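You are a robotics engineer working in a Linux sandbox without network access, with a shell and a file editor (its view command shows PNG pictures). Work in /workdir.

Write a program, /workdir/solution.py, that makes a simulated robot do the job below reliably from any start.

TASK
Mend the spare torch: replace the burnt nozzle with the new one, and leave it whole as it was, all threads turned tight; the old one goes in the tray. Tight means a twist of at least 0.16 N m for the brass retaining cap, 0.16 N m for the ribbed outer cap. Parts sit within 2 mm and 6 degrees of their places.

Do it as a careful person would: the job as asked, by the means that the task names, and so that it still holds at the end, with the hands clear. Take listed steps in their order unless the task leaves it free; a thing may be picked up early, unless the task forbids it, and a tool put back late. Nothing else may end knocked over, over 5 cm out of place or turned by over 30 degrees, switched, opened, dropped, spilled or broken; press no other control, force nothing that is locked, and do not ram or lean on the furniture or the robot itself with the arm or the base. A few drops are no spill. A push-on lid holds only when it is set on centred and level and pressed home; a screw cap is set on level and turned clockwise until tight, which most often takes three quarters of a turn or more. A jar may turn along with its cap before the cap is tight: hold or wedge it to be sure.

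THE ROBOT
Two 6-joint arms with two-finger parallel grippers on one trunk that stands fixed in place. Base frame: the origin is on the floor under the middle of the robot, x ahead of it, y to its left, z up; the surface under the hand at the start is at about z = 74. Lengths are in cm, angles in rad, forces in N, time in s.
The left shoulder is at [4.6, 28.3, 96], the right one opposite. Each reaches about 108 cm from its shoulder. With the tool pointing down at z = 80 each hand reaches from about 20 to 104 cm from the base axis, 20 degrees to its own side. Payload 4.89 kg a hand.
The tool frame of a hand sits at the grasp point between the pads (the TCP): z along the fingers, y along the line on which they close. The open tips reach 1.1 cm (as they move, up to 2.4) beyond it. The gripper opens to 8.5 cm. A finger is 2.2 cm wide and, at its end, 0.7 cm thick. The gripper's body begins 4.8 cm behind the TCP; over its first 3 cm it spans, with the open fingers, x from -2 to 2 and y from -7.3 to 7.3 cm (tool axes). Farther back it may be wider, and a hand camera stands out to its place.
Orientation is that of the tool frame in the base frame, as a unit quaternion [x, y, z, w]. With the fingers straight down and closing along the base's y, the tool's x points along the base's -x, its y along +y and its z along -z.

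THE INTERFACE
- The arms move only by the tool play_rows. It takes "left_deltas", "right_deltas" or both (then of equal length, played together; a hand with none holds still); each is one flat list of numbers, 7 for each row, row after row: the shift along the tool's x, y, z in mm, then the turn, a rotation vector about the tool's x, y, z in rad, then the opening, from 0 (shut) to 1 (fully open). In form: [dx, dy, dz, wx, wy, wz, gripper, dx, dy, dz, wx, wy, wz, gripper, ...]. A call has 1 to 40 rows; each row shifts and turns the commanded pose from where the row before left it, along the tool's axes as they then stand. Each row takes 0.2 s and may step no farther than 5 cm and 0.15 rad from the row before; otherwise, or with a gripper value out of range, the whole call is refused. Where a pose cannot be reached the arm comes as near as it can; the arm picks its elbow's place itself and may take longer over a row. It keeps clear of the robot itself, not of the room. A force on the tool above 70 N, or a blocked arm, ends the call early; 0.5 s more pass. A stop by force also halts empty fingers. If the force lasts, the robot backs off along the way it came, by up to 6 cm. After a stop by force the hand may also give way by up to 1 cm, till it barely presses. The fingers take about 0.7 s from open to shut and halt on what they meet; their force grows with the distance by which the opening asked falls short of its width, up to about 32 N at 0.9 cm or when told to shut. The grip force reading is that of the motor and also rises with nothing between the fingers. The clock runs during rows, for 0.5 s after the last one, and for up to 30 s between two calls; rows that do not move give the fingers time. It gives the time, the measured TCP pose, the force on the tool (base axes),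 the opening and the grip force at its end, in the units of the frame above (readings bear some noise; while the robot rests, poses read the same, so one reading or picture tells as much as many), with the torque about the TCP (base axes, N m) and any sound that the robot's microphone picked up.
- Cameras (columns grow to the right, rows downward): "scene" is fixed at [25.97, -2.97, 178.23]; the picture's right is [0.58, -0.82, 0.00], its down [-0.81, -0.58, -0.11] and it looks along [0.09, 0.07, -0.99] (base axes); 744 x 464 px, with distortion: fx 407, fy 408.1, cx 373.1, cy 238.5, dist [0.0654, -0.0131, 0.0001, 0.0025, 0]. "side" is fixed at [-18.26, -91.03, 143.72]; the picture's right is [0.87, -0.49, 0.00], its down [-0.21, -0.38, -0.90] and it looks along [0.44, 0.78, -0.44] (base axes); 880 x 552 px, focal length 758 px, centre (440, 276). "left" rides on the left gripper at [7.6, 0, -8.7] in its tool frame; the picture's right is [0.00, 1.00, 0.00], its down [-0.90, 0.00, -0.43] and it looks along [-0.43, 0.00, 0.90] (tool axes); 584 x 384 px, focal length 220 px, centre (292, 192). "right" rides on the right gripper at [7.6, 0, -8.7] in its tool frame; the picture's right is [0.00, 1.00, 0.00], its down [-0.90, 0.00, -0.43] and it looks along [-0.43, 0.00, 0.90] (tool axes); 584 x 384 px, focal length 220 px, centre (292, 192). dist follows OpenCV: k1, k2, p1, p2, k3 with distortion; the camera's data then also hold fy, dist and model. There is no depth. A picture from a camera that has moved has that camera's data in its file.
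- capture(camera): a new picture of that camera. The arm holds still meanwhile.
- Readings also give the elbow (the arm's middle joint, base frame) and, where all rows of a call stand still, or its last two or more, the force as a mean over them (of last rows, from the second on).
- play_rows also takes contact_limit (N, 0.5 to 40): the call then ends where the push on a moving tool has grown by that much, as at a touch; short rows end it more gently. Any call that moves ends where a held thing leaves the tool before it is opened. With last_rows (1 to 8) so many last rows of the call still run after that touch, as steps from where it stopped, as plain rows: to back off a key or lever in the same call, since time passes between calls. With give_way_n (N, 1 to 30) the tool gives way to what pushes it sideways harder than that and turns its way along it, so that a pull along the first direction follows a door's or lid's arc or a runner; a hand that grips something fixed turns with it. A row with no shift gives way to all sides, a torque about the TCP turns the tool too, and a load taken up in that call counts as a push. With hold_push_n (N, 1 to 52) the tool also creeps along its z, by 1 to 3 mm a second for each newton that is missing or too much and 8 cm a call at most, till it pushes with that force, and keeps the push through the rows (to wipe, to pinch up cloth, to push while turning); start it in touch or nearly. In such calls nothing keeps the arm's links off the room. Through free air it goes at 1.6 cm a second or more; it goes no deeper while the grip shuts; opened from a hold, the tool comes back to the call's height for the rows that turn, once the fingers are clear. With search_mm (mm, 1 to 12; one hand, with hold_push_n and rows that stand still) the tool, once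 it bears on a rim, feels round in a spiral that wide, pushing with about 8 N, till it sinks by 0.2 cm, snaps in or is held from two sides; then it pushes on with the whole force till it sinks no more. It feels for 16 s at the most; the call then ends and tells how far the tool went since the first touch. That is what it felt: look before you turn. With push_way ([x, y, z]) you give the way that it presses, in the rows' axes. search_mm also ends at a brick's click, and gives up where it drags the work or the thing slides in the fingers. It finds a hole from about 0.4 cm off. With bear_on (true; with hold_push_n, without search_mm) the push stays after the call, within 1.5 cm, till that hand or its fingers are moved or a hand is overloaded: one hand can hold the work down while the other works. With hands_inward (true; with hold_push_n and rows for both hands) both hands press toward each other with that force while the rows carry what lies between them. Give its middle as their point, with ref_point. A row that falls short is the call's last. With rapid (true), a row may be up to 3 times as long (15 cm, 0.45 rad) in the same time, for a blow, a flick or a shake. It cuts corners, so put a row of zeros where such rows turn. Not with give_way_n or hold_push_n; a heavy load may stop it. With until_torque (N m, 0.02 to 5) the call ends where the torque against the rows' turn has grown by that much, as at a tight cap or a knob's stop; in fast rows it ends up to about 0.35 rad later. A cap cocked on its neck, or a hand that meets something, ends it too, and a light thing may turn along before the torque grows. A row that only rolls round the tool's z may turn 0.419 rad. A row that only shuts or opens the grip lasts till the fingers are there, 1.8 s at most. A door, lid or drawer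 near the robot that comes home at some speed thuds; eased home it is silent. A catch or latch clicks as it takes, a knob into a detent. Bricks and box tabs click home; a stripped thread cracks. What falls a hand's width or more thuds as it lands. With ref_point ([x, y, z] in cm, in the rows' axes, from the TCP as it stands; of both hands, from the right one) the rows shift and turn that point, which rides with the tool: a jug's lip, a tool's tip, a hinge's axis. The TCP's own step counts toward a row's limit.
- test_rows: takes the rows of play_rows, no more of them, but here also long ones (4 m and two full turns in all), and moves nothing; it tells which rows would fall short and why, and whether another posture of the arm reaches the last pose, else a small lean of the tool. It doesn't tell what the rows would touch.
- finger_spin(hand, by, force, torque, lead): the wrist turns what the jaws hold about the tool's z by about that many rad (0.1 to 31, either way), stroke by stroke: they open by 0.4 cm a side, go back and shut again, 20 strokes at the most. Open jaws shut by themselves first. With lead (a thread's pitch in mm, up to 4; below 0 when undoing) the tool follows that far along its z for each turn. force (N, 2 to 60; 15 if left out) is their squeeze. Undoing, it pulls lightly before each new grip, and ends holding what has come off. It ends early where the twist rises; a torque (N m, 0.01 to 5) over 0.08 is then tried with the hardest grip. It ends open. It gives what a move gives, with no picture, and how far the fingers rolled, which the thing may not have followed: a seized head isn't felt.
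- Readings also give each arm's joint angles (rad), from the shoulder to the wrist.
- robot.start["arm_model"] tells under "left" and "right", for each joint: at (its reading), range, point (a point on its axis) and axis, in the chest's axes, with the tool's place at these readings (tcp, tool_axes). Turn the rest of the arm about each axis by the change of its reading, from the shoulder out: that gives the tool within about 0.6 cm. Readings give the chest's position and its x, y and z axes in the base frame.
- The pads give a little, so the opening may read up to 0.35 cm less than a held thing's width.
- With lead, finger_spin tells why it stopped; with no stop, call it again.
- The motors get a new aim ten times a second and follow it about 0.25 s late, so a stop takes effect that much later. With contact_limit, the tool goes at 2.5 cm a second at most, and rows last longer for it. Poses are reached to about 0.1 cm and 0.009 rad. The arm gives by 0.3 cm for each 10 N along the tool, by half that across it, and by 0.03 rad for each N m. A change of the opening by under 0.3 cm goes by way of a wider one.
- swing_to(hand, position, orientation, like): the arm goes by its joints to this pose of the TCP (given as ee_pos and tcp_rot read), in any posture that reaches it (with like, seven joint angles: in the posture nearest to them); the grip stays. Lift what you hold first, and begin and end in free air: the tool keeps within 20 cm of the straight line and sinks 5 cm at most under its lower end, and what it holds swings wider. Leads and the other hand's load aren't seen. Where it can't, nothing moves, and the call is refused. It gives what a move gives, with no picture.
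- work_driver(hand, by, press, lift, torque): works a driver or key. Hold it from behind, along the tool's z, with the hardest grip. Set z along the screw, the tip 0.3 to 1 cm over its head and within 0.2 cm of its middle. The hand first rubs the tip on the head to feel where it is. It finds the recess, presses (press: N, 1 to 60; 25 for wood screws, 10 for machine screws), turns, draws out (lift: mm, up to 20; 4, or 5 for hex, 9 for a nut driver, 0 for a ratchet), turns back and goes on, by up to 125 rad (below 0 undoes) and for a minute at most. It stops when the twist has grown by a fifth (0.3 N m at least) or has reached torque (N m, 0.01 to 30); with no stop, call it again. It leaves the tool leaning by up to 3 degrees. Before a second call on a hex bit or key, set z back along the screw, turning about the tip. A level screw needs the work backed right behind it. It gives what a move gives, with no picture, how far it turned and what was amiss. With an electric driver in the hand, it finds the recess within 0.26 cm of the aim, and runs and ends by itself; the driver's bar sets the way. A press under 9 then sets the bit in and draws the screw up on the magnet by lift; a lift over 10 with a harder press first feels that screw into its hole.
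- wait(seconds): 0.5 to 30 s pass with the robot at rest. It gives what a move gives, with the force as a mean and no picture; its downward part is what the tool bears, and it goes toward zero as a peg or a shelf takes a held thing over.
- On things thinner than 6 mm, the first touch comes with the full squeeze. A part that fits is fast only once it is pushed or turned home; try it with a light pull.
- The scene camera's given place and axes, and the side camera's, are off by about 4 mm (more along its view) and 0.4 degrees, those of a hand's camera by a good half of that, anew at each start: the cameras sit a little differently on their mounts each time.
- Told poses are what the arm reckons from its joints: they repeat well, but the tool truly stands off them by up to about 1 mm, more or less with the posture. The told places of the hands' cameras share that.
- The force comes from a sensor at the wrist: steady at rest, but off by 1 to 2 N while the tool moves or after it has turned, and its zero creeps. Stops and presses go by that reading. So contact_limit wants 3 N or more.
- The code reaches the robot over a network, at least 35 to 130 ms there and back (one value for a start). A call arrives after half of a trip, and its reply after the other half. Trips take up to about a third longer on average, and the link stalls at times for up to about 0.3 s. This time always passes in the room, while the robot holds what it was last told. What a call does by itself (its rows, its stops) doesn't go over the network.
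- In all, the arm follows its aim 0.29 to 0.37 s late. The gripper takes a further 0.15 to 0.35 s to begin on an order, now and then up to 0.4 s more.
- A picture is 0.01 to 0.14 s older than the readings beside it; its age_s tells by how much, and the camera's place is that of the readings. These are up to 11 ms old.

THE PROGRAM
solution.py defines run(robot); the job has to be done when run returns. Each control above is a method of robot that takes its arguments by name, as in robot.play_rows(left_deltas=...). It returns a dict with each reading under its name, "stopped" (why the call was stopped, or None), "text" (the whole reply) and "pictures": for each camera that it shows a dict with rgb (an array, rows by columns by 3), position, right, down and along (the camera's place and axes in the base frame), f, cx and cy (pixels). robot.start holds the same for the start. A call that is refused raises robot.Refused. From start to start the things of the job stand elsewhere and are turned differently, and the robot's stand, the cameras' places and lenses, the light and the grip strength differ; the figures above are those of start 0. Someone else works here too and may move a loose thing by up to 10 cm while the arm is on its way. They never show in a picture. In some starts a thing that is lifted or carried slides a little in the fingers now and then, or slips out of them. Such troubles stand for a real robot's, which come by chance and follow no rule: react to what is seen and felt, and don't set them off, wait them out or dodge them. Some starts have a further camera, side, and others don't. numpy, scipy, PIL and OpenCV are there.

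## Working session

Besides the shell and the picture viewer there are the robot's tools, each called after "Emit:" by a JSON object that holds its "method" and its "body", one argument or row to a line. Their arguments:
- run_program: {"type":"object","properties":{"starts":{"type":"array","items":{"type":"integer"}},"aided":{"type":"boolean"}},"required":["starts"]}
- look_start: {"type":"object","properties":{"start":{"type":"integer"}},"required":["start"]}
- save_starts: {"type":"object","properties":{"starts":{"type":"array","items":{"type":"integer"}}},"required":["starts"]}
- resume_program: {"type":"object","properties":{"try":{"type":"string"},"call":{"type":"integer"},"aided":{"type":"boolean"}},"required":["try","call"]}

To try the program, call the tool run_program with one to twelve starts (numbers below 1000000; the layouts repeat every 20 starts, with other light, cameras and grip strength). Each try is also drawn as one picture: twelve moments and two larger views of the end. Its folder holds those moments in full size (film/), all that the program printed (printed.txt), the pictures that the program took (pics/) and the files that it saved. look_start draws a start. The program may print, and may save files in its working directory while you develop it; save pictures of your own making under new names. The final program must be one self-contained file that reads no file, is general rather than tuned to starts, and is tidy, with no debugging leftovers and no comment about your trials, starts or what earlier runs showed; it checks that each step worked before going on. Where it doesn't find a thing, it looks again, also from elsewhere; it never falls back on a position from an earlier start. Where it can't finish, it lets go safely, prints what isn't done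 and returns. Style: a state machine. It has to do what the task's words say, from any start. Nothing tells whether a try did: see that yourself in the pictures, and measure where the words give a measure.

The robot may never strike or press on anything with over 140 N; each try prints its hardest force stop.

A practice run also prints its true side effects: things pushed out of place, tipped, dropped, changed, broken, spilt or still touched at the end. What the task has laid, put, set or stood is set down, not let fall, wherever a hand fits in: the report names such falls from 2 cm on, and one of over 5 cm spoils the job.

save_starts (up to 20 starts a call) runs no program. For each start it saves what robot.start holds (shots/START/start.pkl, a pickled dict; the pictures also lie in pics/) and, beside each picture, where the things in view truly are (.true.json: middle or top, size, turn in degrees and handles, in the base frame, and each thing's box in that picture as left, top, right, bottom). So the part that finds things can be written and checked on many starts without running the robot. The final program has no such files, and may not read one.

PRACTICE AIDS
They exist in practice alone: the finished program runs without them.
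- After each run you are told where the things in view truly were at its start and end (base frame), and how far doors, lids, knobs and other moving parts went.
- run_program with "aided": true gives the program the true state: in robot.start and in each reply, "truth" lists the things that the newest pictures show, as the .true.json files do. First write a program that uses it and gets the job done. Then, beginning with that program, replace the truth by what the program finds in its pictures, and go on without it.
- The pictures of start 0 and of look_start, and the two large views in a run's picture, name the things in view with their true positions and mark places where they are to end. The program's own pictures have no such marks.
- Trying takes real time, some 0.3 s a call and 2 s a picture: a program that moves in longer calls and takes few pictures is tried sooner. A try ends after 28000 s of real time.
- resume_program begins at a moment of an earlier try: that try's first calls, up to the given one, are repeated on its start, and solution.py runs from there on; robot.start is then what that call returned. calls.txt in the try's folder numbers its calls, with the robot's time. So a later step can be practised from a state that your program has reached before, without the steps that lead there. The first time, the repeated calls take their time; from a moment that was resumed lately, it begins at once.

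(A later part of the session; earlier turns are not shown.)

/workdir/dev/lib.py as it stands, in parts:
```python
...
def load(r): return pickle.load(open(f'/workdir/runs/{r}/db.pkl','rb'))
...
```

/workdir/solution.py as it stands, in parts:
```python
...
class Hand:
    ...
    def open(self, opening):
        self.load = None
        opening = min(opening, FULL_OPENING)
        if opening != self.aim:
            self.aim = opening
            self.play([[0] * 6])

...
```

View /workdir/pics/m1.png

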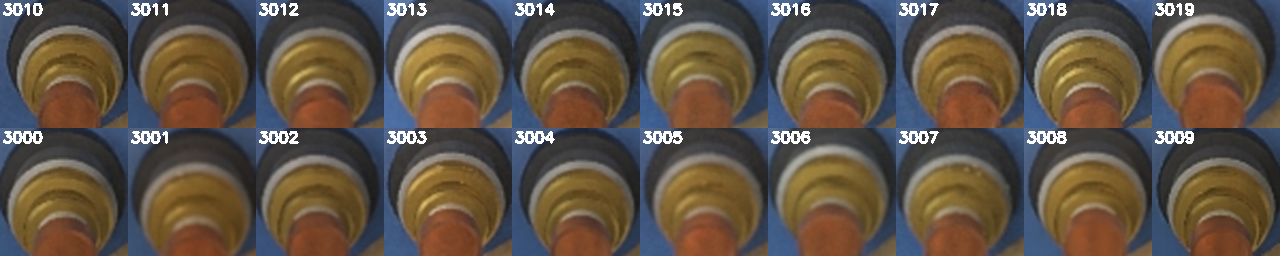

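View /workdir/runs/044_start3019/film.png

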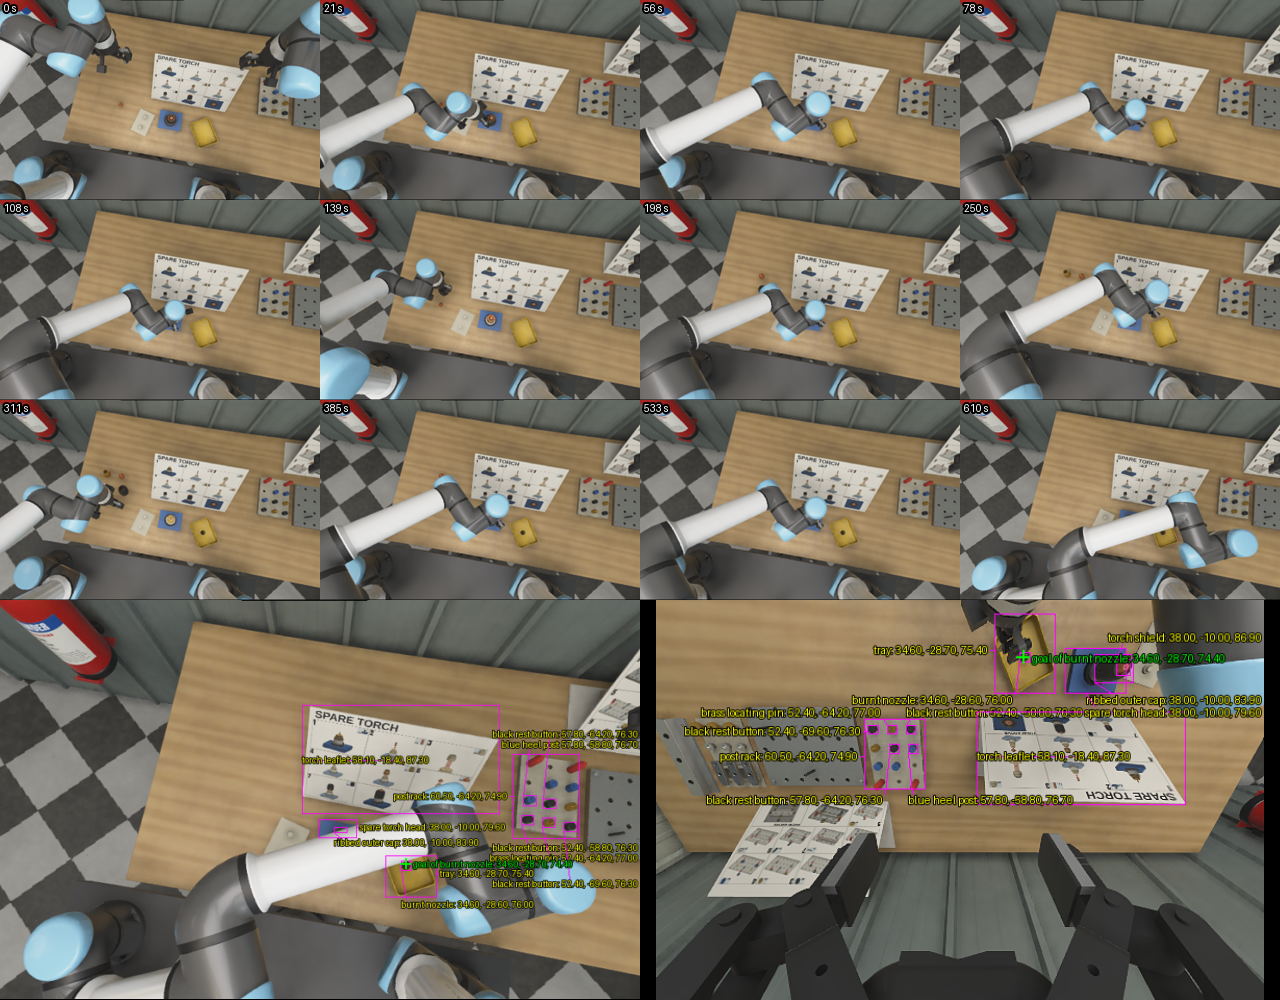

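```bash
cd /workdir; cmp solution.py runs/045_start3009/solution.py && cmp solution.py runs/044_start3010/solution.py && echo same; cp solution.py dev/final_045.py
grep -c "not in the fingers" runs/04[45]_*/printed.txt | grep -v ":0"; cat runs/04[45]_*/printed.txt | grep -o "twist of [0-9.]*" | sort | sed -n '1p;$p'
python - <<'E'
import glob,json,cv2,numpy as np
rows=[]
for r in ('044_start3015','044_start3016','045_start3000','045_start3002'):
    caps=[float(l.split()[1]) for l in open(f'runs/{r}/calls.txt') if 'capture' in l]
    fs=sorted(f for f in glob.glob(f'runs/{r}/pics/*_left.png') if '/000_' not in f)
    hi=[json.load(open(f[:-3]+'json'))['position'][2]>112 for f in fs]
    ks=[k for k in range(10,len(fs)) if hi[k-1] and not hi[k]]
    print(r,'searches end at',[caps[k] for k in ks])
    for k in ks:
        im=cv2.imread(fs[k])[0:230,177:407].copy(); cv2.putText(im,f'{r[-4:]} {caps[k]:.0f}s',(2,14),0,0.5,(0,0,255),2); rows.append(im)
cv2.imwrite('pics/m2.png',np.hstack(rows))
E
```

```text
same
runs/044_start3015/printed.txt:2
runs/044_start3016/printed.txt:2
runs/045_start3000/printed.txt:2
runs/045_start3002/printed.txt:1
twist of 0.24
twist of 0.33
044_start3015 searches end at [329.3, 411.4]
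044_start3016 searches end at [505.2]
045_start3000 searches end at [380.5, 418.8]
045_start3002 searches end at [379.5]
```

View /workdir/pics/m2.png

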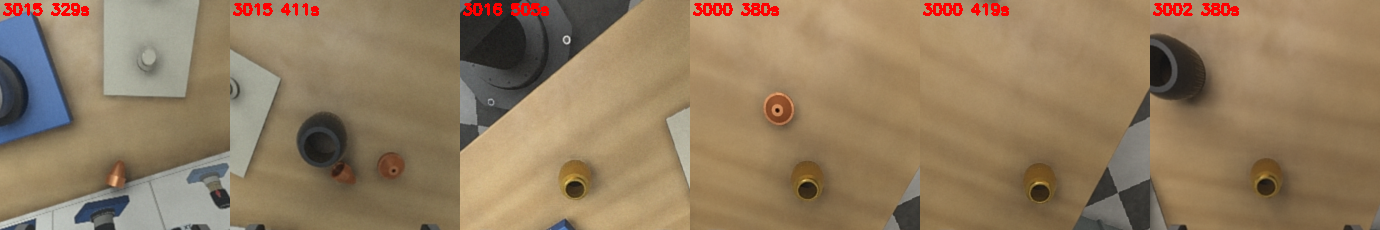

